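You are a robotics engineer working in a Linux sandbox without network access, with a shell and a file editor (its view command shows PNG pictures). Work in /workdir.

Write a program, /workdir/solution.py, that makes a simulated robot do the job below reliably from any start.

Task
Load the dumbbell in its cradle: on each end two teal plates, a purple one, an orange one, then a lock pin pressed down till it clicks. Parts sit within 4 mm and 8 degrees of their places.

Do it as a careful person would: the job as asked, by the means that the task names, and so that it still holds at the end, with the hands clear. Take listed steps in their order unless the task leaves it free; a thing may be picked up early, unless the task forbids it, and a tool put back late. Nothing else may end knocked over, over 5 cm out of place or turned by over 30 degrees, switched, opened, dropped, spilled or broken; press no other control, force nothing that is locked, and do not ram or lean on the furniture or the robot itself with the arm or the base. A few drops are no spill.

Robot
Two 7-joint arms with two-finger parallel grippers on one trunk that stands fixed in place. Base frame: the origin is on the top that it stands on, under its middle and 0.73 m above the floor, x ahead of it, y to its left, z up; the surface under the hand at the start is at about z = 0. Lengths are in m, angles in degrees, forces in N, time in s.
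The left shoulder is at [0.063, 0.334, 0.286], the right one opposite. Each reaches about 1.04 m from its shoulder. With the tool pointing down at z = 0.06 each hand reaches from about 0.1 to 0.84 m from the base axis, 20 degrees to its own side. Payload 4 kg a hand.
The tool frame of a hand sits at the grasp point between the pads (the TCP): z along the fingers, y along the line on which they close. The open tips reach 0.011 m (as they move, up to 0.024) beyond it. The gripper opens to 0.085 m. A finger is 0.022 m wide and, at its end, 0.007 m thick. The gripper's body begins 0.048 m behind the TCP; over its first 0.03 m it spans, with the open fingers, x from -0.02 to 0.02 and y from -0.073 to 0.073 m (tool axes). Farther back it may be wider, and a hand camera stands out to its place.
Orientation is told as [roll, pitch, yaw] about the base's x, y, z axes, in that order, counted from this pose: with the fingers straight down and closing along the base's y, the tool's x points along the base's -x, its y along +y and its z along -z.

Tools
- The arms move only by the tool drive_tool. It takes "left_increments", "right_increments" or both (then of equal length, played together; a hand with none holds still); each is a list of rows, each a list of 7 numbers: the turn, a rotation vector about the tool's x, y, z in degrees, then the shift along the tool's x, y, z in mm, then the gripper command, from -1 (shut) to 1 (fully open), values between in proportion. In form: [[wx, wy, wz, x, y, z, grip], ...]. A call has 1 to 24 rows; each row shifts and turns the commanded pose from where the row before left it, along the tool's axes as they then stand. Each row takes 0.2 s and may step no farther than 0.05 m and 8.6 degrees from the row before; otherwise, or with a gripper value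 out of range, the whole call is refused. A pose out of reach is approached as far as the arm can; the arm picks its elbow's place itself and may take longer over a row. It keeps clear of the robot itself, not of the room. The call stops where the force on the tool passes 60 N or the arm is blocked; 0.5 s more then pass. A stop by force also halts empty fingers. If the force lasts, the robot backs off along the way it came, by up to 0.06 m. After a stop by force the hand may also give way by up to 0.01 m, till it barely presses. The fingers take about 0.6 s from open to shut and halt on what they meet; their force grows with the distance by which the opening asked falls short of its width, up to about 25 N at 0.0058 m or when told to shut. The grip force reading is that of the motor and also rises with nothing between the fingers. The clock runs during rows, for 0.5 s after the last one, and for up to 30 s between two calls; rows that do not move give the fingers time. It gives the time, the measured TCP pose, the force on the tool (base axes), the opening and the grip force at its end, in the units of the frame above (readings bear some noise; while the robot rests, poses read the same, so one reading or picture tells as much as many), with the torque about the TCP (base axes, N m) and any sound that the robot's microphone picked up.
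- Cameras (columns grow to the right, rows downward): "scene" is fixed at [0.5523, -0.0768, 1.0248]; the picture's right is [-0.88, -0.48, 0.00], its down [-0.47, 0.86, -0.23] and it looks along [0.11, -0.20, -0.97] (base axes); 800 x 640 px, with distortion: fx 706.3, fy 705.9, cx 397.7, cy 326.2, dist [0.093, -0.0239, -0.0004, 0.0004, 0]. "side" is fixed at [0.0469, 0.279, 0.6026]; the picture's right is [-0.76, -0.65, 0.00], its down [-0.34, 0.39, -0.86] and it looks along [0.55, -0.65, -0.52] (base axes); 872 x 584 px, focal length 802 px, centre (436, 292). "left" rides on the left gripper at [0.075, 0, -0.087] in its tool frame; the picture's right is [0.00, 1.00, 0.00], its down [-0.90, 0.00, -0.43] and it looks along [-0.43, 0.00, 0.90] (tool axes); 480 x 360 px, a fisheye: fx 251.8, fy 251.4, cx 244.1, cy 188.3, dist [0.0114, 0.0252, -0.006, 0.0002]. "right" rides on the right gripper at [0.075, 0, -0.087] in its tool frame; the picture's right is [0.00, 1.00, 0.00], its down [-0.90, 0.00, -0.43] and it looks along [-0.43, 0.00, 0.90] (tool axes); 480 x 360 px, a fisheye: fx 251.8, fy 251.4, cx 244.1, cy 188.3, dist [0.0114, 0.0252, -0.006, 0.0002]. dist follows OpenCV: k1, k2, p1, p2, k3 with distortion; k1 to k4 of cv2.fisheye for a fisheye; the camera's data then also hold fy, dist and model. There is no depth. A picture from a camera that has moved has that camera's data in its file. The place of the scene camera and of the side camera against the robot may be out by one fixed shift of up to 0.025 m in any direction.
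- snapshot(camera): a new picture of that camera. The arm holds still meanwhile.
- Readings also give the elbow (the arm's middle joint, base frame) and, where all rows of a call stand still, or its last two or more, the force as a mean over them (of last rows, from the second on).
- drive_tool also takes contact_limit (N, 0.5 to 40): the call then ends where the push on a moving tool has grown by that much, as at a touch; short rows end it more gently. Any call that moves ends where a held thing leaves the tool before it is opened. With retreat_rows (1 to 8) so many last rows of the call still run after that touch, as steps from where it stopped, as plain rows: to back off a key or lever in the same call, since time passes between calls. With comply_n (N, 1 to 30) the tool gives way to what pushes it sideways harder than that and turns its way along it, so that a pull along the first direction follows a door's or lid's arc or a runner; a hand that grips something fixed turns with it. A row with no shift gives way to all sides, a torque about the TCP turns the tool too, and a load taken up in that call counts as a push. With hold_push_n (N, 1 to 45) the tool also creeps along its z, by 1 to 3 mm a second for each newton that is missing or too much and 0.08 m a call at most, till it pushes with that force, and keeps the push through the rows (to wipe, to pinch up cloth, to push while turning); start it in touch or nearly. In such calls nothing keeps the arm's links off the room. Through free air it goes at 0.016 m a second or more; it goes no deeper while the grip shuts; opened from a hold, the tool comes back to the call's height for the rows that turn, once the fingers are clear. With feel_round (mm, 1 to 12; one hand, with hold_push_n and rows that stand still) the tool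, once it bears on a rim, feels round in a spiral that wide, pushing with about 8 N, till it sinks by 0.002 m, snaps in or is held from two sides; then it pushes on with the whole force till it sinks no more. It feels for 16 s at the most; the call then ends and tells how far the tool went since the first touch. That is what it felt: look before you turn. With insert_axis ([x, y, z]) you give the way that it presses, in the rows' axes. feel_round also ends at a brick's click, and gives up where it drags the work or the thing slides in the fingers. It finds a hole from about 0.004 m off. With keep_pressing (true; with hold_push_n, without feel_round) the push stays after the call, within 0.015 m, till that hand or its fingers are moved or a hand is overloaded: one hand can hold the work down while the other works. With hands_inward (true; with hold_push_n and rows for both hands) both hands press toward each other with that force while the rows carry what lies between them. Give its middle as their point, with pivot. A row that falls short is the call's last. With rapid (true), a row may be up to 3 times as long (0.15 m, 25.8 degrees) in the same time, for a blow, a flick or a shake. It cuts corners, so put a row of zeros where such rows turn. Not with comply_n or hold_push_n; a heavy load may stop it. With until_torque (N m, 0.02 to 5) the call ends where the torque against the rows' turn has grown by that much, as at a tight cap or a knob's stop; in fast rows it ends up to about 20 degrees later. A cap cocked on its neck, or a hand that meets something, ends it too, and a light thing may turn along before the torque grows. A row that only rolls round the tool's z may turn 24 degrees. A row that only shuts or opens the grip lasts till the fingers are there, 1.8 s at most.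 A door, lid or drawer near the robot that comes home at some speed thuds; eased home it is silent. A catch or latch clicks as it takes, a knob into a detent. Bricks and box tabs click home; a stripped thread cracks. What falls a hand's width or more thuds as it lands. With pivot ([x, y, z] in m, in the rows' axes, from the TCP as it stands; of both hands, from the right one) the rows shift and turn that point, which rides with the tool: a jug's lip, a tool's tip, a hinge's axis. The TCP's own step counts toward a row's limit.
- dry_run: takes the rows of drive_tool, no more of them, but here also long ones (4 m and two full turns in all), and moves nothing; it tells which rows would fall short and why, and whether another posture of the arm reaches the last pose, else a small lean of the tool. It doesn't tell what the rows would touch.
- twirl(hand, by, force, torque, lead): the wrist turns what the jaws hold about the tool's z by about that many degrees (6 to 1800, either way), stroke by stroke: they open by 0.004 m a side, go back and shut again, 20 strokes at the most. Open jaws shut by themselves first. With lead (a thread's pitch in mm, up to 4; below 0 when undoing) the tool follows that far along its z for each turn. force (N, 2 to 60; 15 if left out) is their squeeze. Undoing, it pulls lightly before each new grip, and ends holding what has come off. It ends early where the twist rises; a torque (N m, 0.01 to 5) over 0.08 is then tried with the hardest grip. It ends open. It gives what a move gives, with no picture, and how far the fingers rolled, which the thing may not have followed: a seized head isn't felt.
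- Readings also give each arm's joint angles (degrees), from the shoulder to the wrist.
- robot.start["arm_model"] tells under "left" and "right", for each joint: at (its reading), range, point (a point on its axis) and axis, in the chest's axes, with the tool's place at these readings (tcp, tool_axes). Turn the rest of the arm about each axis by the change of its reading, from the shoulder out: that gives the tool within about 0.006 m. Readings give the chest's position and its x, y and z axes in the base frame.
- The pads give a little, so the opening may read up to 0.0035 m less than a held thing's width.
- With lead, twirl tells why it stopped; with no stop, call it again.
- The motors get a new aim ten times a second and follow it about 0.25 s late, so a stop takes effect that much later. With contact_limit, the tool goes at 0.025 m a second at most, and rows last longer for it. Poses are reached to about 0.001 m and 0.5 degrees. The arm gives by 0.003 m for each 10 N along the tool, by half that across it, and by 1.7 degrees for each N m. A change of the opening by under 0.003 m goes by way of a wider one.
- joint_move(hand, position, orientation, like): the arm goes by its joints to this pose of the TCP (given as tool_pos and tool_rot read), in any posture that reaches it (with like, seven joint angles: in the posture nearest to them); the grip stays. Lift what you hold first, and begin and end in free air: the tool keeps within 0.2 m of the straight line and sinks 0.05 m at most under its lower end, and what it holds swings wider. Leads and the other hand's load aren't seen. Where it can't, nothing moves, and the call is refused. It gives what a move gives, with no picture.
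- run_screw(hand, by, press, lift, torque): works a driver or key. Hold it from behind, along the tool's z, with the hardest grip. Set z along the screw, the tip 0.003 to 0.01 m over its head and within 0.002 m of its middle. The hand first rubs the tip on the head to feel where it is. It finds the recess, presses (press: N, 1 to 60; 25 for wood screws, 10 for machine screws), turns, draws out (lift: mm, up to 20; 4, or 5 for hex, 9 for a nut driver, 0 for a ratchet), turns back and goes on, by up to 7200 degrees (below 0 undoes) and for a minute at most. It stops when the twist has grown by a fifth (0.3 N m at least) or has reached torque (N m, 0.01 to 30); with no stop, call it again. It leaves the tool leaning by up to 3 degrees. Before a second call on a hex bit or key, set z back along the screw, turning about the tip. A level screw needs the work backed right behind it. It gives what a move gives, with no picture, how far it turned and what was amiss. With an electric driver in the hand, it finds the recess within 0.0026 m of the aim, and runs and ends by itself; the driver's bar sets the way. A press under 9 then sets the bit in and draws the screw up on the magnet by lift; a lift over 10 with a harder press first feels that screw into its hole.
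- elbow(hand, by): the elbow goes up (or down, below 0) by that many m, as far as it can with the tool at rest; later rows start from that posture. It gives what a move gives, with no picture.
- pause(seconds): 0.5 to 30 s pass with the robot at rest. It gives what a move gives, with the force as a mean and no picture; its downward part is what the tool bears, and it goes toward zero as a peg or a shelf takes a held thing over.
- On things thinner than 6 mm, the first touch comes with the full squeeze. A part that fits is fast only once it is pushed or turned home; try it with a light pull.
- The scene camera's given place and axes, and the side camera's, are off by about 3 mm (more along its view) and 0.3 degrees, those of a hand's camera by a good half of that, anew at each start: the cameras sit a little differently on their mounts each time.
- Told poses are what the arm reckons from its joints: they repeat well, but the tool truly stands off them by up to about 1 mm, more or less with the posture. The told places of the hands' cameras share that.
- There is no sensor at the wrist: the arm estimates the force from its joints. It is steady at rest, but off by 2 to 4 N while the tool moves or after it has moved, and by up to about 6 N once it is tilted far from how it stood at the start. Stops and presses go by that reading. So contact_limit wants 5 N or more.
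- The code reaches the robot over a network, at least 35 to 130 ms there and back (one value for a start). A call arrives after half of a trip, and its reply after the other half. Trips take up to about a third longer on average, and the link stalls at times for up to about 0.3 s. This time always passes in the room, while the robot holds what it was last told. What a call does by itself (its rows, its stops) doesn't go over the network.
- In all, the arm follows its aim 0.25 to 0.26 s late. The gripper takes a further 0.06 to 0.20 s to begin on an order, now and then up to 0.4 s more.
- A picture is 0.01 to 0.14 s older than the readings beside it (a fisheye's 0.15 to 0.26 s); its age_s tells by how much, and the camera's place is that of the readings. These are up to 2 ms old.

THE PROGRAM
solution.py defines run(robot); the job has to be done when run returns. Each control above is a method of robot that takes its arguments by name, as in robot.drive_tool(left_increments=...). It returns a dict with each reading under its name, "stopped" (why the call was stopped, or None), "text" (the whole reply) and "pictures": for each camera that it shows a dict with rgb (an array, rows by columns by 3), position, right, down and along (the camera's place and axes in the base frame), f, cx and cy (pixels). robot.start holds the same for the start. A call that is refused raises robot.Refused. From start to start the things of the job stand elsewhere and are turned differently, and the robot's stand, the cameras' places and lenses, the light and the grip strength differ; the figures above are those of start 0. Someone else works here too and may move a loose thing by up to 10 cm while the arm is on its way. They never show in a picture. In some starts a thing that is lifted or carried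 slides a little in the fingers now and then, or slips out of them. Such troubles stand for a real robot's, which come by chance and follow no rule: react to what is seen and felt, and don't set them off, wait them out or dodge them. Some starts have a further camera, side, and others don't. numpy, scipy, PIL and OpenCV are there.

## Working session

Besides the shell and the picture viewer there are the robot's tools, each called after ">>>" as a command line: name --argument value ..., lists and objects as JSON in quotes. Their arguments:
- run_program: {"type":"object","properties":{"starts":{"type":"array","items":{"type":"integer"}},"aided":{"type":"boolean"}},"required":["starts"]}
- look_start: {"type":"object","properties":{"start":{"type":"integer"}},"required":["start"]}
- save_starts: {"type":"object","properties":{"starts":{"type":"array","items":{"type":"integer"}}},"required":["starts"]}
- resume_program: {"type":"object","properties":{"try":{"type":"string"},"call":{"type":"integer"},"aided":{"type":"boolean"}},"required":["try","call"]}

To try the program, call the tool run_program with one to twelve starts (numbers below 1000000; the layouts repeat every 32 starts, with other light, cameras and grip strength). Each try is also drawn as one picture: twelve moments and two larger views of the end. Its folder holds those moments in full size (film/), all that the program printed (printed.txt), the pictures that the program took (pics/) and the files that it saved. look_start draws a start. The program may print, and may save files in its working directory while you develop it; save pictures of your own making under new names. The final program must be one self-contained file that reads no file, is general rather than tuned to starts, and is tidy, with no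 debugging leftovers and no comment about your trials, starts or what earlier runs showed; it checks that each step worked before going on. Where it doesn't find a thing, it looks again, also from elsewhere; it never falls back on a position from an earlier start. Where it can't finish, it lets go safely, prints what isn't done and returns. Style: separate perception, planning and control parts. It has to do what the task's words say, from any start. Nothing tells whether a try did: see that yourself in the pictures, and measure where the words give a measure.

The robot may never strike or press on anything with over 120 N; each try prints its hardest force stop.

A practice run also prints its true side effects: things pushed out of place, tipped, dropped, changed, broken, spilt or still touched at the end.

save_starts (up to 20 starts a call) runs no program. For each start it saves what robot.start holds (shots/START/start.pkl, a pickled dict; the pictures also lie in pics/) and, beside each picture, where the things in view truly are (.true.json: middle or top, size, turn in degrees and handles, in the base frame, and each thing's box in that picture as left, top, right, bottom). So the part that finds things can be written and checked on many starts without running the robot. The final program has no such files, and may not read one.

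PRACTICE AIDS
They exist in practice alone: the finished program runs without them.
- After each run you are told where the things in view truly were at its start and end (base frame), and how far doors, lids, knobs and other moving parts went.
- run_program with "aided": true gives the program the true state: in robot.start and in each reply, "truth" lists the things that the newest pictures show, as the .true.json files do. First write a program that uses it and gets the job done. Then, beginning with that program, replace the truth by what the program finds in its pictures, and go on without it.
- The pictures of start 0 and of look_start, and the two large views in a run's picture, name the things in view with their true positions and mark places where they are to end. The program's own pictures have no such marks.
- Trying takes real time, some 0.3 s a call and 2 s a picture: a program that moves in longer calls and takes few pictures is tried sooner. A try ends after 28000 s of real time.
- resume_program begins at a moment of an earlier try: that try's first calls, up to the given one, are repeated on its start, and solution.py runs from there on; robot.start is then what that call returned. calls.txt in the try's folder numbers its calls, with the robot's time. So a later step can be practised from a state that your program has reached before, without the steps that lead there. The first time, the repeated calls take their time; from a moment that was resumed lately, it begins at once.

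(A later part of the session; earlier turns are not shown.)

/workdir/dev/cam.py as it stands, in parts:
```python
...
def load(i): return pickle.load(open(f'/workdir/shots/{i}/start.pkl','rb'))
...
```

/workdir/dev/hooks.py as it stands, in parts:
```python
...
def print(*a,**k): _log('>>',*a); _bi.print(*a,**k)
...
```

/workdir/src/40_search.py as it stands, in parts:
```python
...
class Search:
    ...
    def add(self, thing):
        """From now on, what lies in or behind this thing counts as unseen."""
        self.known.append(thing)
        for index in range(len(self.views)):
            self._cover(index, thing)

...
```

```bash
cd /workdir; grep -n "fell short" runs/020_start*/log.txt | head -30; cat dev/lg.sh; cat dev/trace.py | head -80
```

```text
runs/020_start15/log.txt:70:>> Setback: the right arm fell short by 29 mm and 0 degrees.
runs/020_start19/log.txt:61:>> Setback: the right arm fell short by 28 mm and 0 degrees.
runs/020_start24/log.txt:122:>> Setback: the right arm fell short by 42 mm and 0 degrees.
runs/020_start24/log.txt:125:>> Setback: the right arm fell short by 57 mm and 0 degrees.
runs/020_start24/log.txt:128:>> Setback: the right arm fell short by 57 mm and 1 degrees.
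runs/020_start24/log.txt:399:>> Setback: the right arm fell short by 17 mm and 0 degrees.
runs/020_start24/log.txt:468:>> Setback: the right arm fell short by 18 mm and 0 degrees.
runs/020_start24/log.txt:513:>> Setback: the right arm fell short by 13 mm and 0 degrees.
runs/020_start24/log.txt:559:>> Setback: the right arm fell short by 26 mm and 0 degrees.
runs/020_start24/log.txt:605:>> Setback: the right arm fell short by 18 mm and 0 degrees.
runs/020_start24/log.txt:651:>> Setback: the right arm fell short by 11 mm and 1 degrees.
runs/020_start24/log.txt:696:>> Setback: the right arm fell short by 12 mm and 1 degrees.
runs/020_start24/log.txt:742:>> Setback: the right arm fell short by 11 mm and 0 degrees.
runs/020_start24/log.txt:787:>> Setback: the right arm fell short by 12 mm and 1 degrees.
runs/020_start24/log.txt:832:>> Setback: the right arm fell short by 12 mm and 0 degrees.
runs/020_start24/log.txt:877:>> Setback: the right arm fell short by 25 mm and 0 degrees.
runs/020_start24/log.txt:923:>> Setback: the right arm fell short by 11 mm and 0 degrees.
runs/020_start4/log.txt:332:>> Setback: the right arm fell short by 46 mm and 0 degrees.
runs/020_start4/log.txt:335:>> Setback: the right arm fell short by 57 mm and 1 degrees.
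runs/020_start4/log.txt:338:>> Setback: the right arm fell short by 56 mm and 0 degrees.
runs/020_start4/log.txt:340:>> Setback: the right arm fell short by 10 mm and 1 degrees.
runs/020_start4/log.txt:415:TRIAL dip 4 FAIL z 162 the right arm fell short by 18 mm and 19 degrees
runs/020_start4/log.txt:418:>> Setback: the right arm fell short by 56 mm and 0 degrees.
runs/020_start4/log.txt:421:>> Setback: the right arm fell short by 56 mm and 0 degrees.
runs/020_start4/log.txt:424:>> Setback: the right arm fell short by 54 mm and 0 degrees.
runs/020_start4/log.txt:426:>> Setback: the right arm fell short by 61 mm and 0 degrees.
runs/020_start4/log.txt:471:>> Setback: the right arm fell short by 30 mm and 20 degrees.
runs/020_start4/log.txt:474:>> Setback: the right arm fell short by 56 mm and 0 degrees.
runs/020_start4/log.txt:477:>> Setback: the right arm fell short by 57 mm and 1 degrees.
runs/020_start4/log.txt:479:>> Setback: the right arm fell short by 86 mm and 0 degrees.
#!/bin/bash
# compact log: lg.sh RUN [from] [to]
grep -v "^  \[[0-9]*\] shot" /workdir/runs/$1/log.txt | awk '!/^  \[[0-9]+\] drive/ || /stopped|lick|ound|hold_push/' | sed -E "s/q \[[^]]*\]//; s/the commanded pose now lies.*got//; s/the force on the tool changed by as much as was asked/CONTACT/; s/\(right hand\)//; s/    confirm/ c/; s/, /,/g" | cut -c1-${W:-200} | sed -n "${2:-1},${3:-9999}p"
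def _wrap(cls,name,before=None,after=None):
    f=getattr(cls,name)
    def g(self,*a,**k):
        c=before(self,*a,**k) if before else None
        r=f(self,*a,**k)
        if after: after(self,r,c,*a,**k)
        return r
    setattr(cls,name,g)
def _mm(v): return np.round(np.asarray(v)*1e3,1).tolist()
_KINDS={'large weight plate':'teal','medium weight plate':'purple','small weight plate':'orange','dumbbell bar':'bar','lock pin':'pin','bar rest':'rest','plate rack':'rack'}
def _err(t):
    T=_SHOTS[-1].get('truth') if _SHOTS else None
    c=[x for x in T or [] if _KINDS.get(x['name'])==t.kind]
    if not c: return ''
    m=t.position+{'pin':.013*t.axis,'rest':.0185*Z,'rack':.019*Z}.get(t.kind,0)
    x=min(c,key=lambda x:np.linalg.norm(m-x['centre']))
    return 'err %s tilt %s'%(_mm(m-x['centre']),x['tilt'])
def _ydesc(r,t): return 'y%.0f l%.0f'%(r._lean_and_yaw(t)[1],lean_of(t))
def _b_perform(self,step):
    t=step[0];d=''
    if isinstance(step,Transfer):
        p=step.placement;d='-> %s %s|%s short %.0f cost %.1f'%(p.berth.host.kind,_ydesc(self.reach,t.frame@step.grasp.stance),_ydesc(self.reach,p.berth.frame(p.seat)@step.grasp.hold),p.short*1e3,step.grasp.cost)
    _log('STEP',type(step).__name__,t.kind,_mm(t.position),d,'cpu %.0f'%_tm.process_time())
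    _NOTES.append(('step',len(_SHOTS),[(x.kind,x.frame.copy()) for x in self.scene.things],self.arm.camera.correction.copy(),list(self.agenda.rack_homes)))
_wrap(Worker,'perform',_b_perform)
def _b_confirm(self,t,views,*a,**k):
    _NOTES.append(('confirm',len(_SHOTS),[(x.kind,x.frame.copy()) for x in self.things],views[0].camera.correction.copy(),self.things.index(t)));return t.frame.copy()
def _a_confirm(self,r,c,t,views,*a,**k):
    sh,L=agreement(t,views,self.without(t))
    _log('    confirm',t.kind,r,'a%.2f/%.0f'%(sh,L),'moved',_mm(t.position-c[:3,3]),'%.1fdeg'%separation(c,t.frame)[1],_err(t))
_wrap(Scene,'confirm',_b_confirm,_a_confirm)
def _a_update(self,r,c,views,*a):
    _log('SURVEY missing',self.missing(),' | '.join('%s %s %s'%(t.kind,np.round(t.position*1e3).astype(int).tolist(),('ax%s'%t.axis.round(2).tolist()) if t.kind in('pin','bar') else '') for t in self.things),'cpu %.0f'%_tm.process_time())
    _NOTES.append(('survey',len(_SHOTS),[(x.kind,x.frame.copy()) for x in self.things],views[0].camera.correction.copy(),len(views)))
_wrap(Scene,'update',None,_a_update)
_wrap(Scene,'examine_bar',None,lambda self,r,c,*a:_log('    examine_bar',r,'roll %.0f'%Dumbbell(self).roll,'offset',_mm(Dumbbell(self).offset),_err(self.one('bar'))))
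_wrap(Arm,'feel',None,lambda self,r,c,*a,**k:_log('    feel short %.1f'%(r*1e3)))
MOST_SETBACKS=16
```

```bash
cd /workdir; sed -n 62,72p runs/020_start15/log.txt | cut -c1-420; echo; sed -n 112,130p runs/020_start24/log.txt | cut -c1-420; echo; sed -n 392,400p runs/020_start24/log.txt | cut -c1-420
```

```text
  [49] drive 1  t 99.3 [269.2, -313.0, 75.6] [-0.6, -35.1, -89.6] F [-0.3, 0.1, 1.4] gap 18.5 0.0 q [45, 33, 3, 136, 37, 42, 14] 
  [50] drive 8  t 101.5 [269.3, -278.7, 125.1] [-0.6, -35.0, -89.6] F [0.8, 1.6, 0.0] gap 18.5 0.2 q [46, 26, -1, 130, 29, 56, 20] 
  [51] shot 12 right
    confirm teal True a1.00/104 moved [-0.5, -1.9, 0.0] 0.7deg err [0.1, -1.2, 0.3] tilt 90
  [52] drive 1  t 102.6 [269.1, -278.9, 129.3] [-0.6, -35.1, -89.6] F [-0.3, 1.9, 0.1] gap 18.5 0.1 q [46, 25, -2, 130, 28, 56, 20] 
  [53] drive 22  t 107.6 [239.4, -337.0, 129.0] [-0.3, -12.8, 179.9] F [-0.2, 0.0, 0.8] gap 0.0 15.3 q [13, 11, 18, 138, -4, 45, 8] 
  [54] drive 5  t 111.8 [239.5, -336.5, 129.3] [0.1, -0.3, -179.9] F [-0.3, 0.3, 1.1] gap 0.0 15.7 q [-60, 7, -62, 145, 12, 33, -12] 
  [55] drive 1  t 112.9 [239.5, -336.6, 127.9] [0.1, -0.3, -179.9] F [-0.5, 0.6, 1.2] gap 0.0 15.7 q [-66, 11, -70, 145, 19, 33, -20] 
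>> Setback: the right arm fell short by 29 mm and 0 degrees.
  [56] drive 1  t 113.9 [239.5, -336.6, 127.9] [0.1, -0.3, -179.9] F [-0.3, 0.9, 1.2] gap 8.1 0.1 q [-66, 11, -70, 145, 19, 33, -20] 
  [57] drive 7  t 116.0 [239.3, -337.0, 188.3] [0.0, -2.9, -179.9] F [0.0, 0.6, 0.7] gap 8.1 0.1 q [-103, 14, -110, 136, 16, 53, -18] 

  [89] drive 4  t 171.3 [292.6, -433.8, 60.1] [40.9, 40.4, 26.0] F [-1.3, -1.1, -1.5] gap 33.7 30.8 q [-174, -76, -116, 92, -34, 101, -96] 
  [90] drive 8 {'contact_limit': 8} t 173.5 [292.7, -433.7, 38.4] [41.0, 40.4, 26.1] F [-1.5, -0.8, -0.3] gap 33.7 30.8 q [-175, -78, -118, 92, -36, 100, -96] 
    feel short 0.8
  [91] drive 1  t 174.6 [292.9, -433.6, 38.5] [40.9, 40.4, 26.1] F [-0.8, -0.4, 4.0] gap 42.5 0.2 q [-175, -78, -118, 92, -36, 100, -96] 
  [92] drive 7  t 176.6 [337.1, -455.8, 72.5] [40.7, 40.3, 26.1] F [-0.4, -0.1, 1.4] gap 42.2 0.0 q [-175, -81, -108, 81, -38, 113, -94] 
  [93] shot 19 right
    confirm teal False a0.04/133 moved [0.0, 0.0, 0.0] 0.0deg err [-0.5, -31.9, -0.7] tilt 90
TRIAL dip 6 FAIL z 72 the teal plate is not where it should be
  [94] drive 1  t 177.8 [337.2, -455.8, 72.5] [40.7, 40.3, 26.1] F [-0.4, -0.1, 1.3] gap 49.3 0.1 q [-175, -81, -108, 81, -38, 113, -94] 
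  [95] drive 7  t 178.8 [349.3, -461.9, 83.0] [40.5, 40.3, 26.1] F [-0.9, -0.2, 1.1] gap 49.3 0.1 q [-175, -84, -102, 78, -41, 118, -91] 
>> Setback: the right arm fell short by 42 mm and 0 degrees.
  [96] drive 1  t 179.7 [349.3, -461.8, 82.9] [40.5, 40.3, 26.1] F [-0.8, -0.3, 1.3] gap 56.1 0.1 q [-175, -84, -102, 78, -41, 117, -91] 
  [97] drive 7  t 180.4 [351.5, -461.7, 85.0] [40.5, 40.3, 26.1] F [-1.3, -0.2, 1.2] gap 56.1 0.1 q [-176, -83, -102, 77, -40, 118, -91] 
>> Setback: the right arm fell short by 57 mm and 0 degrees.
  [98] drive 1  t 181.4 [351.5, -461.7, 84.9] [40.5, 40.3, 26.6] F [-1.0, -0.4, 1.8] gap 63.2 0.0 q [-175, -83, -102, 77, -40, 118, -91] 
  [99] drive 7  t 182.1 [353.4, -462.7, 87.1] [40.5, 40.3, 26.6] F [-1.3, 0.2, 0.9] gap 63.2 0.1 q [-175, -83, -102, 77, -40, 118, -91] 
>> Setback: the right arm fell short by 57 mm and 1 degrees.
  [100] drive 9  t 184.6 [352.4, -460.7, 330.6] [24.0, 27.9, 17.4] F [-0.5, -0.4, 0.7] gap 63.2 0.0 q [-174, -40, -116, 75, -16, 117, -110] 
  [101] joint 0 {'hand': 'right', 'position': [0.27, -0.36, 0.33], 'orientation': [0.0, 0.0, 89.99999999991], 'like': [6, -14, 10, 114, 2, 80, -86]} t 193.2 [269.9, -360.4, 330.6] [-0.2, 0.1, 89.8] F [1.6, 0.2, 1.0] gap 63.2 0.0 q [3, -14, 9, 114, 2, 80, -86] 

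  [279] drive 7  t 488.7 [269.0, -458.2, 128.2] [0.4, -32.3, 90.4] F [-1.2, 3.5, -0.5] gap 18.4 0.0 q [-41, 28, 18, 121, -27, 64, -12] 
  [280] shot 60 right
    confirm teal True a0.50/105 moved [-1.1, -6.0, -0.0] 1.8deg err [-2.5, 22.1, -0.7] tilt 90
  [281] drive 1  t 489.6 [268.9, -459.3, 129.0] [0.4, -32.3, 90.4] F [-1.5, 4.0, -0.1] gap 18.4 0.1 q [-41, 28, 18, 121, -27, 64, -12] 
  [282] drive 15  t 493.1 [237.2, -412.3, 129.0] [-4.2, -8.8, -179.6] F [0.2, -2.0, -1.3] gap 0.0 24.1 q [-25, 11, 0, 137, 0, 42, 26] 
  [283] drive 5  t 494.6 [236.9, -412.3, 129.9] [0.1, 0.1, -179.9] F [-0.1, -0.1, -0.6] gap 0.0 24.0 q [-25, 4, 0, 144, 0, 32, 25] 
  [284] drive 1  t 495.9 [237.1, -412.6, 115.9] [0.0, 0.1, -179.9] F [-0.8, 0.3, 2.1] gap 0.0 23.6 q [-48, 8, -26, 145, 8, 28, 17] 
>> Setback: the right arm fell short by 17 mm and 0 degrees.
  [285] drive 1  t 496.8 [237.1, -412.5, 115.9] [0.0, 0.1, -179.9] F [-0.7, 0.2, 2.1] gap 8.2 0.1 q [-48, 8, -26, 145, 7, 28, 17] 
```

```bash
cd /workdir; sed -n 324,342p runs/020_start4/log.txt | cut -c1-420; echo; sed -n 54,62p runs/020_start19/log.txt | cut -c1-420; cat dev/hooks.py | head -60; python3 -c "
import pickle
s=pickle.load(open('shots/0/start.pkl','rb'));print(s['arm_model']['right']['range'])"
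```

```text
    feel short 0.6
  [250] drive 1  t 468.1 [295.2, -442.6, 38.2] [39.6, 38.1, 25.4] F [3.3, -2.5, -0.1] gap 41.9 0.0 q [-175, -78, -116, 92, -37, 99, -94] 
  [251] drive 7  t 470.1 [337.4, -465.1, 74.6] [39.6, 38.1, 25.4] F [2.4, -1.0, -1.9] gap 41.9 0.1 q [-175, -83, -102, 82, -41, 114, -88] 
  [252] shot 48 right
    confirm teal False a0.04/134 moved [0.0, 0.0, 0.0] 0.0deg err [0.2, -39.5, -0.7] tilt 90
TRIAL dip 6 FAIL z 75 the teal plate is not where it should be
  [253] drive 1  t 471.3 [337.4, -465.1, 74.6] [39.6, 38.1, 25.4] F [2.7, -1.3, -1.4] gap 49.2 0.1 q [-175, -83, -102, 82, -41, 114, -88] 
  [254] drive 7  t 472.3 [347.4, -468.7, 83.4] [39.1, 38.5, 25.1] F [2.9, -2.2, -1.3] gap 49.2 0.1 q [-175, -85, -99, 79, -43, 118, -88] 
>> Setback: the right arm fell short by 46 mm and 0 degrees.
  [255] drive 1  t 473.3 [347.4, -468.6, 83.4] [39.1, 38.5, 25.1] F [3.4, -2.0, -0.6] gap 56.1 0.0 q [-175, -85, -99, 79, -43, 118, -88] 
  [256] drive 8  t 474.1 [349.5, -469.1, 85.6] [38.6, 38.1, 25.3] F [2.9, -2.1, -2.5] gap 56.1 0.1 q [-175, -84, -99, 79, -42, 118, -88] 
>> Setback: the right arm fell short by 57 mm and 1 degrees.
  [257] drive 1  t 475.1 [349.3, -469.0, 86.4] [38.7, 38.1, 25.3] F [2.5, -2.1, -1.0] gap 63.4 0.1 q [-175, -84, -99, 79, -42, 118, -87] 
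  [258] drive 8  t 476.0 [351.9, -469.8, 89.1] [38.6, 38.1, 25.3] F [1.3, -0.8, -0.1] gap 63.4 0.1 q [-176, -83, -99, 78, -42, 118, -88] 
>> Setback: the right arm fell short by 56 mm and 0 degrees.
  [259] drive 9  t 478.4 [351.6, -468.3, 319.9] [25.1, 28.6, 18.0] F [1.0, -2.9, -2.8] gap 63.4 0.1 q [-175, -42, -114, 75, -17, 117, -107] 
>> Setback: the right arm fell short by 10 mm and 1 degrees.
  [260] elbow 0 {'hand': 'right', 'by': 0.2} t 479.3 [351.7, -468.3, 319.5] [25.2, 28.7, 18.1] F [1.1, -3.6, -2.5] gap 63.4 0.0 q [-175, -42, -114, 75, -18, 118, -107] 
  [261] drive 12  t 482.3 [317.4, -293.2, 320.9] [-0.2, 3.2, 65.0] F [0.6, -1.6, -2.6] gap 85.1 0.0 q [-112, 6, -126, 108, 8, 78, -130] 

  [43] drive 7  t 87.0 [270.9, -393.8, 128.9] [0.0, -30.0, 89.8] F [0.9, -1.2, 0.0] gap 18.4 0.1 q [-23, 24, 30, 131, -34, 59, -11] 
  [44] shot 10 right
    confirm teal True a0.70/102 moved [-0.1, 7.3, 0.1] 0.2deg err [-0.0, -1.6, -0.6] tilt 90
  [45] drive 1  t 87.9 [270.9, -393.7, 128.9] [0.0, -30.0, 89.8] F [0.9, -1.5, 0.4] gap 18.4 0.1 q [-23, 24, 30, 131, -34, 59, -11] 
  [46] drive 16  t 91.7 [240.6, -336.5, 129.2] [-0.4, -12.9, 179.9] F [1.1, -2.3, 0.1] gap 0.0 23.6 q [6, 11, 10, 137, -2, 45, 5] 
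  [47] drive 5  t 94.9 [241.0, -336.9, 130.0] [-0.1, -0.1, 179.9] F [0.5, -1.0, -0.6] gap 0.0 23.8 q [-42, 4, -41, 145, 5, 32, -3] 
  [48] drive 1  t 96.2 [241.1, -336.9, 127.3] [-0.1, -0.1, 179.9] F [0.6, -0.7, 0.1] gap 0.0 24.2 q [-57, 8, -58, 145, 12, 32, -11] 
>> Setback: the right arm fell short by 28 mm and 0 degrees.
  [49] drive 1  t 97.3 [241.1, -336.9, 127.2] [-0.1, -0.1, 179.9] F [0.9, -0.9, 0.3] gap 8.0 0.1 q [-57, 8, -58, 145, 12, 32, -11] 

# ---- dev hooks ----
import pickle as _pk, time as _tm, builtins as _bi, traceback as _tb
_SHOTS=[]; _LOG=[]; _NOTES=[]
def _log(*a):
    _LOG.append(' '.join(str(x) for x in a))
    try:
        with open('log.txt','a') as f: f.write(_LOG[-1]+'\n')
    except Exception: pass
def print(*a,**k): _log('>>',*a); _bi.print(*a,**k)
class _Spy:
    def __init__(s,r):
        s._r=r; s.start=r.start; s.Refused=r.Refused; s.state=r.start; s.n=0
        if 'arm_model' not in r.start: s.start['arm_model']=_pk.load(open('/workdir/shots/0/start.pkl','rb'))['arm_model']
    def __getattr__(s,name):
        f=getattr(s._r,name)
        def g(**k):
            r=f(**k); s.n+=1
            if name=='snapshot':
                p=dict(r['pictures'][k['camera']]);p['cam']=k['camera'];p['tag']='%d:%d'%(len(_SHOTS),s.n)
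                p['state']={a:b for a,b in s.state.items() if a not in('pictures','arm_model')};p['truth']=r.get('truth')
                _SHOTS.append(p); _log('  [%d] shot %d %s'%(s.n,len(_SHOTS)-1,k['camera']))
            elif name!='dry_run':
                s.state=r; h='left' if 'left_increments' in k or k.get('hand')=='left' else 'right'
                o={a:b for a,b in k.items() if 'incr' not in a}
                known=('time_s','left','right','chest')
                extra=[l for l in r['text'].split('\n') if not l.startswith(known)]
                more={a:b for a,b in r.items() if not a.startswith(known+('stopped','text','pictures','truth'))}
                _log('  [%d] %s'%(s.n,name[:5]),len(k.get(h+'_increments',[])),o or '','t',r['time_s'],np.round(np.array(r[h+'_tool_pos'])*1e3,1).tolist(),r[h+'_tool_rot'],'F',r[h+'_wrist_force'],'gap',round(r[h+'_finger_gap']*1e3,1),r[h+'_finger_force'],'q',[round(q) for q in r[h+'_joint angles']],*extra,more or '')
            return r
        return g
import os as _os
if _os.path.exists('/workdir/dev/trace.py'): exec(open('/workdir/dev/trace.py').read())
_run=run
def run(robot):
    t=_tm.time()
    try: _run(_Spy(robot))
    except Exception:
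        _log(_tb.format_exc()); _bi.print(_tb.format_exc()[-500:])
    finally:
        _pk.dump(_SHOTS,open('shots.pkl','wb')); _pk.dump(_NOTES,open('notes.pkl','wb')); print('real %.0f s, cpu %.0f s'%(_tm.time()-t,_tm.process_time()))
[[-175.0, 175.0], [-126.0, 126.0], [-175.0, 175.0], [2.0, 145.0], [-175.0, 175.0], [-117.0, 117.0], [-175.0, 175.0]]
```

```bash
cd /workdir
python3 - <<'E'
import re,glob,numpy as np,collections
W=collections.defaultdict(list);flip=set()
for f in sorted(glob.glob('runs/01[3-8]_start*/log.txt')):
    kind=None
    for l in open(f):
        if l.startswith('STEP'): kind=l.split()[2] if l.split()[1]=='Transfer' else None
        m=re.search(r'\] drive (\d+)  t \S+ \[(.*?)\] \[(.*?)\] F \[(.*?)\] gap (\S+) (\S+) q \[(.*?)\]',l)
        if m:
            q=[int(x) for x in m[7].split(',')]
            if abs(q[0])>100: flip.add(f)
            if kind and int(m[1])>4: W[(kind,float(m[6])>10 and float(m[5])>3)].append([float(m[4].split(',')[2]),float(m[6])])
for k in sorted(W): print(k,len(W[k]),np.mean(W[k],0).round(2),np.std(W[k],0).round(2))
print(flip)
E
for f in runs/01[2-7]_start*/log.txt; do n=$(grep -c "^>> Setback.*left the tool\|slipped out" $f); [ $n -gt 0 ] && echo -n "$(basename $(dirname $f)):$n "; done; echo; cat dev/x_drop.py
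```

```text
('bar', False) 386 [-0.12  0.09] [1.28 0.68]
('bar', True) 125 [-5.24 34.71] [1.22 8.66]
('orange', False) 200 [-0.26  0.28] [1.31 2.14]
('orange', True) 176 [-1.14 30.07] [1.26 7.17]
('pin', False) 770 [-0.26  0.17] [1.34 1.52]
('pin', True) 293 [-0.15 31.34] [1.42 7.67]
('purple', False) 296 [-0.14  0.29] [1.28 2.43]
('purple', True) 197 [-2.32 30.33] [2.45 7.23]
('teal', False) 785 [-0.46  0.31] [1.32 2.55]
('teal', True) 447 [-4.85 30.8 ] [1.36 7.31]
{'runs/014_start17/log.txt', 'runs/014_start14/log.txt', 'runs/017_start21/log.txt', 'runs/014_start3/log.txt', 'runs/017_start3/log.txt', 'runs/017_start29/log.txt', 'runs/016_start20/log.txt', 'runs/015_start21/log.txt', 'runs/013_start5/log.txt', 'runs/018_start32/log.txt'}
012_start22:1 013_start5:2 014_start17:1 016_start20:1 017_start17:1 017_start18:2 017_start29:2 017_start8:3 
# ---- emulated slip-outs (dev only) ----
_DROP={'left':None,'rng':np.random.default_rng(),'budget':{'bar':1,'plate':3,'pinbar':3,'pin':1},'p':{'bar':.5,'plate':.35,'pinbar':.7,'pin':.3}}
_t0=Worker._transfer
def _transfer_x(self,thing,grasp,placement):
    k='plate' if thing.kind in PLATE_RADIUS else 'pinbar' if thing.kind=='pin' and placement.berth.host.kind=='bar' else thing.kind
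    rng=_DROP['rng'];_DROP.update(worker=self,kind=k)
    _DROP['left']=int(rng.integers(2,24 if k=='bar' else 36)) if _DROP['budget'][k] and rng.random()<_DROP['p'][k] else None
    try: return _t0(self,thing,grasp,placement)
    finally: _DROP['left']=None
Worker._transfer=_transfer_x
_d0=Arm._drive
def _drive_x(self,poses,**o):
    k=_DROP['left']
    if k is None or not _DROP['worker'].taken or self.opening>0: return _d0(self,poses,**o)
    if len(poses)<=k:
        _DROP['left']-=len(poses);return _d0(self,poses,**o)
    _DROP['left']=None;_DROP['budget'][_DROP['kind']]-=1
    pre=max(0,k-10)
    if pre: _d0(self,poses[:pre],**o)
    batch=[self.aim,*(poses+poses[-1:]*3)[pre:k+3]];rows=[self._row(a,b) for a,b in zip(batch,batch[1:])]
    for r in rows[k-pre:]: r[6]=2*min(self.gap+.014,.085)/.085-1
    self.reply=self.robot.drive_tool(right_increments=rows,**o);self.aim=self.tool
    _log('>> DROP',_DROP['kind'],np.round(batch[k-pre][:3,3]*1e3).tolist())
    _d0(self,[self.aim]*4)
    return 'emulated slip'
Arm._drive=_drive_x
```

```bash
cd /workdir; python3 - <<'E'
import re,glob,numpy as np
for f in ['014_start17','014_start14','017_start21','017_start3','017_start29','016_start20','013_start5']:
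    L=open('runs/%s/log.txt'%f).read().split('\n');out=[];prev=False;n=0
    for i,l in enumerate(L):
        m=re.search(r'\[(\d+)\] (\w+) .*t \S+ \[(.*?)\] \[(.*?)\] F .* q \[(.*?)\]',l)
        if m:
            q=[int(x) for x in m[5].split(',')];bad=abs(q[0])>100;n+=bad
            if bad!=prev: out.append('%s%s:%s q%s'%('+' if bad else '-',m[1],[round(float(x)) for x in m[3].split(',')],q[:4]))
            prev=bad
    print(f,n,' '.join(out[:6]))
E
```

```text
014_start17 3 +390:[282, -351, 330] q[-129, 16, -134, 111]
014_start14 3 +300:[227, -160, 146] q[105, 36, 60, 120] -303:[227, -196, 70] q[96, 44, 53, 129] +306:[226, -197, 155] q[106, 32, 64, 125] -307:[401, -417, 154] q[24, 23, 50, 118]
017_start21 188 +5:[401, -396, 329] q[104, -23, 89, 98] -244:[270, -347, 329] q[72, -27, 44, 115]
017_start3 2 +406:[270, -360, 330] q[-132, 18, -137, 113]
017_start29 3 +397:[283, -350, 330] q[-132, 15, -135, 111]
016_start20 2 +369:[271, -361, 330] q[-119, -46, -44, 112]
013_start5 2 +271:[270, -360, 330] q[-133, 18, -137, 113]
```

```bash
cd /workdir; cat src/45_scene.py
```

```text
# ======================================================================================
# Perception, part 3: what is where on the bench
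# ======================================================================================

# The things of the job in the order in which they are looked for: how many there are, and
# the least rating and the least agreement with the outline at which one counts as found.
KIT = {"cradle": (1, 0.6, 0.3), "rack": (2, 0.75, 0.3), "teal": (4, 0.4, 0.5), "purple": (2, 0.35, 0.5),
       "orange": (2, 0.3, 0.45), "bar": (1, 0.6, 0.33), "rest": (1, 0.4, 0.58), "pin": (2, 0.45, 0.5)}
LEAST_OUTLINE = 12
# How near to the cradle's middle the leaflet may stand, and from where on the hand keeps out in any case.
NEAREST_FOOT, FARTHEST_FOOT = pose(-42 * MM * Y), pose(-125 * MM * Y)


def darkness(views, others, centres, normals, step):
    """Summed over the views: how much darker each centre is than the surface a step to either side."""
    total = np.zeros(len(centres))
    for view in views:
        facing = np.clip(((unit(view.eye - centres) * normals).sum(1) - 0.3) / 0.4, 0, 1)
        seen = view.sees(centres, [*others, *view.blockers])
        left, middle, right = (View.sample(view.map("light"), view.project(centres + side * step))
                               for side in (-1, 0, 1))
        total += seen * facing * (np.clip(np.minimum(left, right) - middle, -0.05, 0.6) - 0.04)
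    return total


def hole_roll(bar, views, others):
    """The least turn about its axis that brings the bar's pin holes to where the views show them.

    None if they show no holes.
    """
    rolls = np.arange(-180, 180, 3.0)
    ups = np.array([turn(bar.axis, roll) @ bar.frame[:3, 2] for roll in rolls])
    dark = sum(darkness(views, others, bar.position + end * PIN_HOLE * bar.axis + SLEEVE_RADIUS * ups,
                        ups, 6 * MM * bar.axis) for end in ENDS)
    dark = ndimage.gaussian_filter1d(dark + np.roll(dark, len(rolls) // 2), 2, mode="wrap")
    return wrapped(rolls[dark.argmax()], 180) if dark.max() > 0.4 else None


def unevenness(bar, views, others):
    """How uneven the sides and the bottoms of the bar's blocks look.

    They are plain if the bar's frame is the right way up; if not, they show a chamfer or the lettering.
    """
    total = 0.0
    for view, end in itertools.product(views, ENDS):
        xs, side, bottom = end * np.linspace(36, 46, 8), np.linspace(-4, 12, 9), np.linspace(-4, 4, 7)
        for normal, face in ((Y, lattice(xs, [14], side)), (-Y, lattice(xs, [-14], side)),
                             (-Z, lattice(xs, bottom, [-14]))):
            points = apply(bar.frame, face)
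            facing = unit(view.eye - points.mean(0)) @ bar.frame[:3, :3] @ normal
            seen = view.sees(points, [*others, *view.blockers])
            if facing > 0.6 and seen.mean() > 0.7:
                light = View.sample(view.map("light"), view.project(points[seen]))
                total += np.minimum(np.abs(light - np.median(light)), 0.2).mean() - 0.04
    return total


def read_direction(rack, views):
    """Turns the rack's frame round if the hole in its block shows at the other end."""
    ends = apply(rack.frame, RACK_HOLE * [[1, 1, 1], [-1, 1, 1]])
    dark = darkness(views, [], ends, np.array([Z, Z]), 7 * MM * rack.frame[:3, 1])
    if dark[1] > dark[0] + 0.8:
        rack.frame = turned(rack.frame, Z, 180)


def leaflet_foot(view, cradle):
    """A line, in the cradle's frame, a little before the edge on which the bright leaflet stands."""
    lines = np.array([pose(y * MM * Y, turn(Z, yaw)) for y in range(-240, -62) for yaw in np.arange(-24, 24, 0.5)])
    placed = cradle.frame @ lines
    points = lattice(range(-200, 101, 6), (-3, 3), [0]) @ placed[:, :3, :3].transpose(0, 2, 1) + placed[:, None, :3, 3]
    light = View.sample(view.map("light"), view.project(points))
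    steps = np.clip(light[:, 0::2] - light[:, 1::2], -0.05, 0.1).mean(1)
    best = (steps + 0.1 * lines[:, 1, 3]).argmax()
    return lines[best] @ pose(12 * MM * Y) if steps[best] > 0.06 else NEAREST_FOOT


def pocket(rack, slot, colour):
    """The frame of a plate that stands in this slot of the rack."""
    return rack.frame @ pose([slot * MM, 0, RACK_FLOOR + PLATE_RADIUS[colour]])


def is_upright(pin):
    return angle_between(pin.axis, -Z) < 30


def mated(first, second):
    """Whether one of the two passes through the other, or lies in its notches."""
    pair = {"plate" if thing.kind in PLATE_RADIUS else thing.kind: thing for thing in (first, second)}
    if pair.keys() == {"rack", "pin"}:
        return (angle_between(pair["pin"].axis, -Z) < 20
                and np.hypot(*(apply(pair["rack"].frame, RACK_HOLE) - pair["pin"].position)[:2]) < 7 * MM)
    return "bar" in pair and len(pair) == 2 and "rack" not in pair


def usual_leeway(thing, shift, angle):
    """The freedom of a thing whose height is known already."""
    if thing.kind in FURNITURE:
        return leeway([shift, shift, 0], [0, 0, angle])
    if thing.kind == "bar":
        return leeway([shift, shift, 0.3], [0, 0.3, angle], axes_along(thing.axis))
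    return leeway([shift, shift, 0.3], [1, 1, angle])


def displace(things, frame):
    """Moves the things as one, so that the first comes into the frame."""
    motion = frame @ np.linalg.inv(things[0].frame)
    for thing in things:
        thing.frame = motion @ thing.frame


class Scene:
    """The things found so far."""

    def __init__(self):
        self.things = []
        self.clicked = []               # the pins that were pressed home
        self.leaflet_foot = NEAREST_FOOT
        self.top_odds = {}              # for a bar: how much speaks for its frame being the right way up

    def of(self, *kinds):
        return [thing for thing in self.things if thing.kind in kinds]

    def one(self, kind):
        return self.of(kind)[0]

    def without(self, *things):
        return [thing for thing in self.things if thing not in things]

    def forget(self, *things):
        self.things = self.without(*things)

    def missing(self):
        return [kind for kind, (count, _, _) in KIT.items() if len(self.of(kind)) < count]

    def backdrops(self, cradle):
        """The rooms behind the cradle that the hand keeps out of, cut back behind any part that has rolled there."""
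        points = np.vstack([cradle.position, *(part.skin for part in self.of("pin", *PLATE_RADIUS))])
        for frame in (cradle.frame @ self.leaflet_foot, cradle.frame @ FARTHEST_FOOT):
            local = apply(inverse(frame), points)
            cut = -local[local @ (Y + BACKDROP_SLOPE * Z) < 0, 1].min(initial=0)
            yield Thing("backdrop", backdrop_shape(round(cut / MM)), frame)

    def confirm(self, thing, views, allowed=None, guesses=None, load=(), lenience=0.0):
        """Refits the thing, from its own frame or the best of some guesses; its load moves along.

        True if the views show it about there, False if they don't, None if it is out of their sight.
        """
        allowed = usual_leeway(thing, 3, 4) if allowed is None else allowed
        others, found, least = self.without(thing), [], KIT[thing.kind][2] - lenience
        for frame in guesses or [thing.frame]:
            trial = thing.at(frame)
            fit([trial], views, [allowed], others)
            share, length = agreement(trial, views, others)
            if length >= LEAST_OUTLINE and share >= least:
                found.append(((share - 0.25) * length, trial.frame))
        if not found:
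            share, length = agreement(thing, views, others)
            return None if length < LEAST_OUTLINE else bool(share >= least)
        displace([thing, *load], max(found, key=lambda entry: entry[0])[1])
        return True

    def confirm_held(self, thing, tool, views):
        """Refits a thing that is in the fingers, where it may have slid down or swung."""
        axes = axes_from(tool[:3, 1], Z)
        # A pin is too small to show its distance, and its head is dull in the shade of the fingers.
        sideways, lenience = (0.5, 0.25) if thing.kind == "pin" else (1.5, 0.15)
        guesses = [shifted(thing.frame, -slide * MM * axes[:, 1]) for slide in (0, 8, 16, 24)]
        return self.confirm(thing, views, leeway([sideways, 6, 0.5], [0.5, 0.5, 5], axes), guesses, lenience=lenience)

    def examine_bar(self, views):
        """Refits the bar in all its freedoms. Returns whether it is clear by now where its top is."""
        bar = self.one("bar")
        others = self.without(bar)
        self.confirm(bar, views, leeway(4, [0, 3, 3], bar.frame[:3, :3]))
        roll = hole_roll(bar, views, others)
        if roll is None:
            return False
        bar.frame = turned(bar.frame, bar.axis, roll)
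        both = [bar.at(turned(bar.frame, bar.axis, half)) for half in (0, 180)]
        for trial in both:
            fit([trial], views, [leeway(0.3, [10, 0, 0], trial.frame[:3, :3])], others, (4, 3, 2))
        odds = self.top_odds.get(bar, 0) + unevenness(both[1], views, others) - unevenness(both[0], views, others)
        odds += Dumbbell(self).top_odds_by_height()
        bar.frame, self.top_odds[bar] = both[int(odds < 0)].frame, abs(odds)
        return abs(odds) > 0.25

    def _overlaps(self, thing, depth=3.5 * MM):
        """Whether the thing would stand in the bench or in another thing."""
        points = thing.skin
        for other in self.without(thing):
            distances = other.distances(points, MM)
            deep = (distances < -depth).any()
            wide = thing.kind != "pin" and (distances < -MM).sum() > len(points) / 12
            if (deep or wide) and not mated(thing, other):
                return True
            if other.kind == thing.kind and np.linalg.norm(other.position - thing.position) < 8 * MM:
                return True
        return points[:, 2].min() < -depth

    def _floats(self, thing):
        """Whether nothing would bear the thing. That is known only once all that could bear it is found."""
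        if set(self.missing()) - {thing.kind, "pin"}:
            return False
        return all(other.clearance(thing.skin, 6 * MM) > 5 * MM for other in (BENCH, *self.things))

    def _likely_places(self, kind):
        """Frames in which a thing of this kind would be at home."""
        racks, ends = self.of("rack"), list(itertools.product(self.of("bar"), ENDS))
        if kind == "pin":
            mouths = [apply(rack.frame, RACK_HOLE) for rack in racks]
            mouths += [apply(bar.frame, pin_mouth(end)) + rise * Z for bar, end in ends for rise in PIN_RISES]
            return [pose(mouth + PIN_HEAD / 2 * Z, axes_along(-Z)) for mouth in mouths]
        if kind in PLATE_RADIUS:
            return ([pocket(rack, slot, kind) for rack in racks for slot in RACK_SLOTS]
                    + [bar.frame @ pose([end * along, 0, -PLATE_SAG]) for bar, end in ends
                       for along in np.arange(plate_place(0), BAR_END, 6 * MM)])
        if kind == "bar":
            return [shifted(cradle.frame, SEAT_HEIGHT * Z) for cradle in self.of("cradle")]
        return []

    def _fitted(self, kind, frame, views, at_home):
        """The thing fitted from this frame on, and how well it agrees with the views."""
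        thing = make(kind, frame)
        if at_home or kind in FURNITURE:
            allowed = usual_leeway(thing, 4, 4)
        else:
            allowed = leeway(5, [0, 4, 4], frame[:3, :3]) if kind == "bar" else leeway(5, 12)
        fit([thing], views, [allowed], self.things)
        if kind == "rack":
            read_direction(thing, views)
        if kind == "cradle" and thing.axis[0] < 0:
            thing.frame = turned(thing.frame, Z, 180)
        share, length = agreement(thing, views, self.things)
        possible = length >= LEAST_OUTLINE and not self._overlaps(thing) and not self._floats(thing)
        return thing, share * possible, (share - 0.5) * length if possible else -np.inf

    def _pin_variants(self, frame, search):
        """The same head with its shaft pointing in the likeliest directions."""
        frames = np.array([pose(frame[:3, 3], axes) for axes in attitudes((0, 30, -90, 90), 360, 15)])
        chosen = []
        for variant in frames[np.argsort(-search.rate("pin", frames))]:
            if (len(chosen) < 6 and all(angle_between(variant[:3, 0], other[:3, 0]) > 35 for other in chosen)
                    and not self._overlaps(make("pin", variant), 7 * MM)):
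                chosen.append(variant)
        return chosen or [frame]

    def _find(self, kind, views, search):
        count, least_rating, least_share = KIT[kind]
        for postures in (None, *POSTURES[kind]):
            wanted, at_home = count - len(self.of(kind)), postures is None
            if not wanted:
                return
            if at_home:
                offers = [(frame, search.rate(kind, frame[None])[0]) for frame in self._likely_places(kind)]
            else:
                offers = [(frame, rating) for frame, rating in search.candidates(kind, postures, 12)
                          if kind == "pin" or not self._overlaps(make(kind, frame), 7 * MM)][:wanted + 3]
            found = []
            for frame, rating in offers:
                if rating >= least_rating:
                    frames = self._pin_variants(frame, search) if kind == "pin" and not at_home else [frame]
                    thing, share, _ = max((self._fitted(kind, variant, views, at_home) for variant in frames),
                                          key=lambda result: result[2])
                    found.append((share + rating / 2, share, thing))
            for _, share, thing in sorted(found, key=lambda entry: -entry[0]):
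                if len(self.of(kind)) < count and share >= least_share and not self._overlaps(thing):
                    self.things.append(thing)
                    search.add(thing)

    def calibrate(self, views):
        """Corrects the camera's place by the things whose heights are known."""
        known = self.of("cradle", "rack") + [plate for plate in self.of(*PLATE_RADIUS) if self.rack_of(plate)]
        fit(known, views, [usual_leeway(thing, 3, 2) for thing in known], self.things, (5, 3, 2), leeway(2, 0.2))

    def rack_of(self, thing):
        """The rack in whose pocket or block the thing stands, if any."""
        for rack in self.of("rack") if thing.kind in ("pin", *PLATE_RADIUS) else ():
            homes = ([apply(rack.frame, RACK_HOLE) + PIN_HEAD / 2 * Z] if thing.kind == "pin" else
                     [pocket(rack, slot, thing.kind)[:3, 3] for slot in RACK_SLOTS])
            if np.linalg.norm(homes - thing.position, axis=1).min() < 8 * MM:
                return rack
        return None

    def riders(self, rack):
        """The plates and pins that the rack carries."""
        return [thing for thing in self.of("pin", *PLATE_RADIUS)
                if (np.abs(apply(inverse(rack.frame), thing.position)) < rack.shape.high)[:2].all()]

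    def update(self, views, low, high):
        """Drops the things that the views contradict, and looks for the missing ones in an area."""
        first = not self.things
        gone, fixed = [], self.of("cradle")
        if self.of("bar") and (dumbbell := Dumbbell(self)).seated:
            fixed += [dumbbell.bar, *dumbbell.parts()]
            gone += dumbbell.refit(views, dumbbell.outer_parts())
        gone += [thing for thing in self.without(*fixed) if self.confirm(thing, views) is False]
        self.forget(*gone)
        if not self.missing():
            return
        search = Search(views, low, high)
        for thing in self.things:
            search.add(thing)
        for kind in KIT:
            self._find(kind, views, search)
            if first and self.things and kind in ("cradle", "teal", "orange"):
                self.calibrate(views)
```

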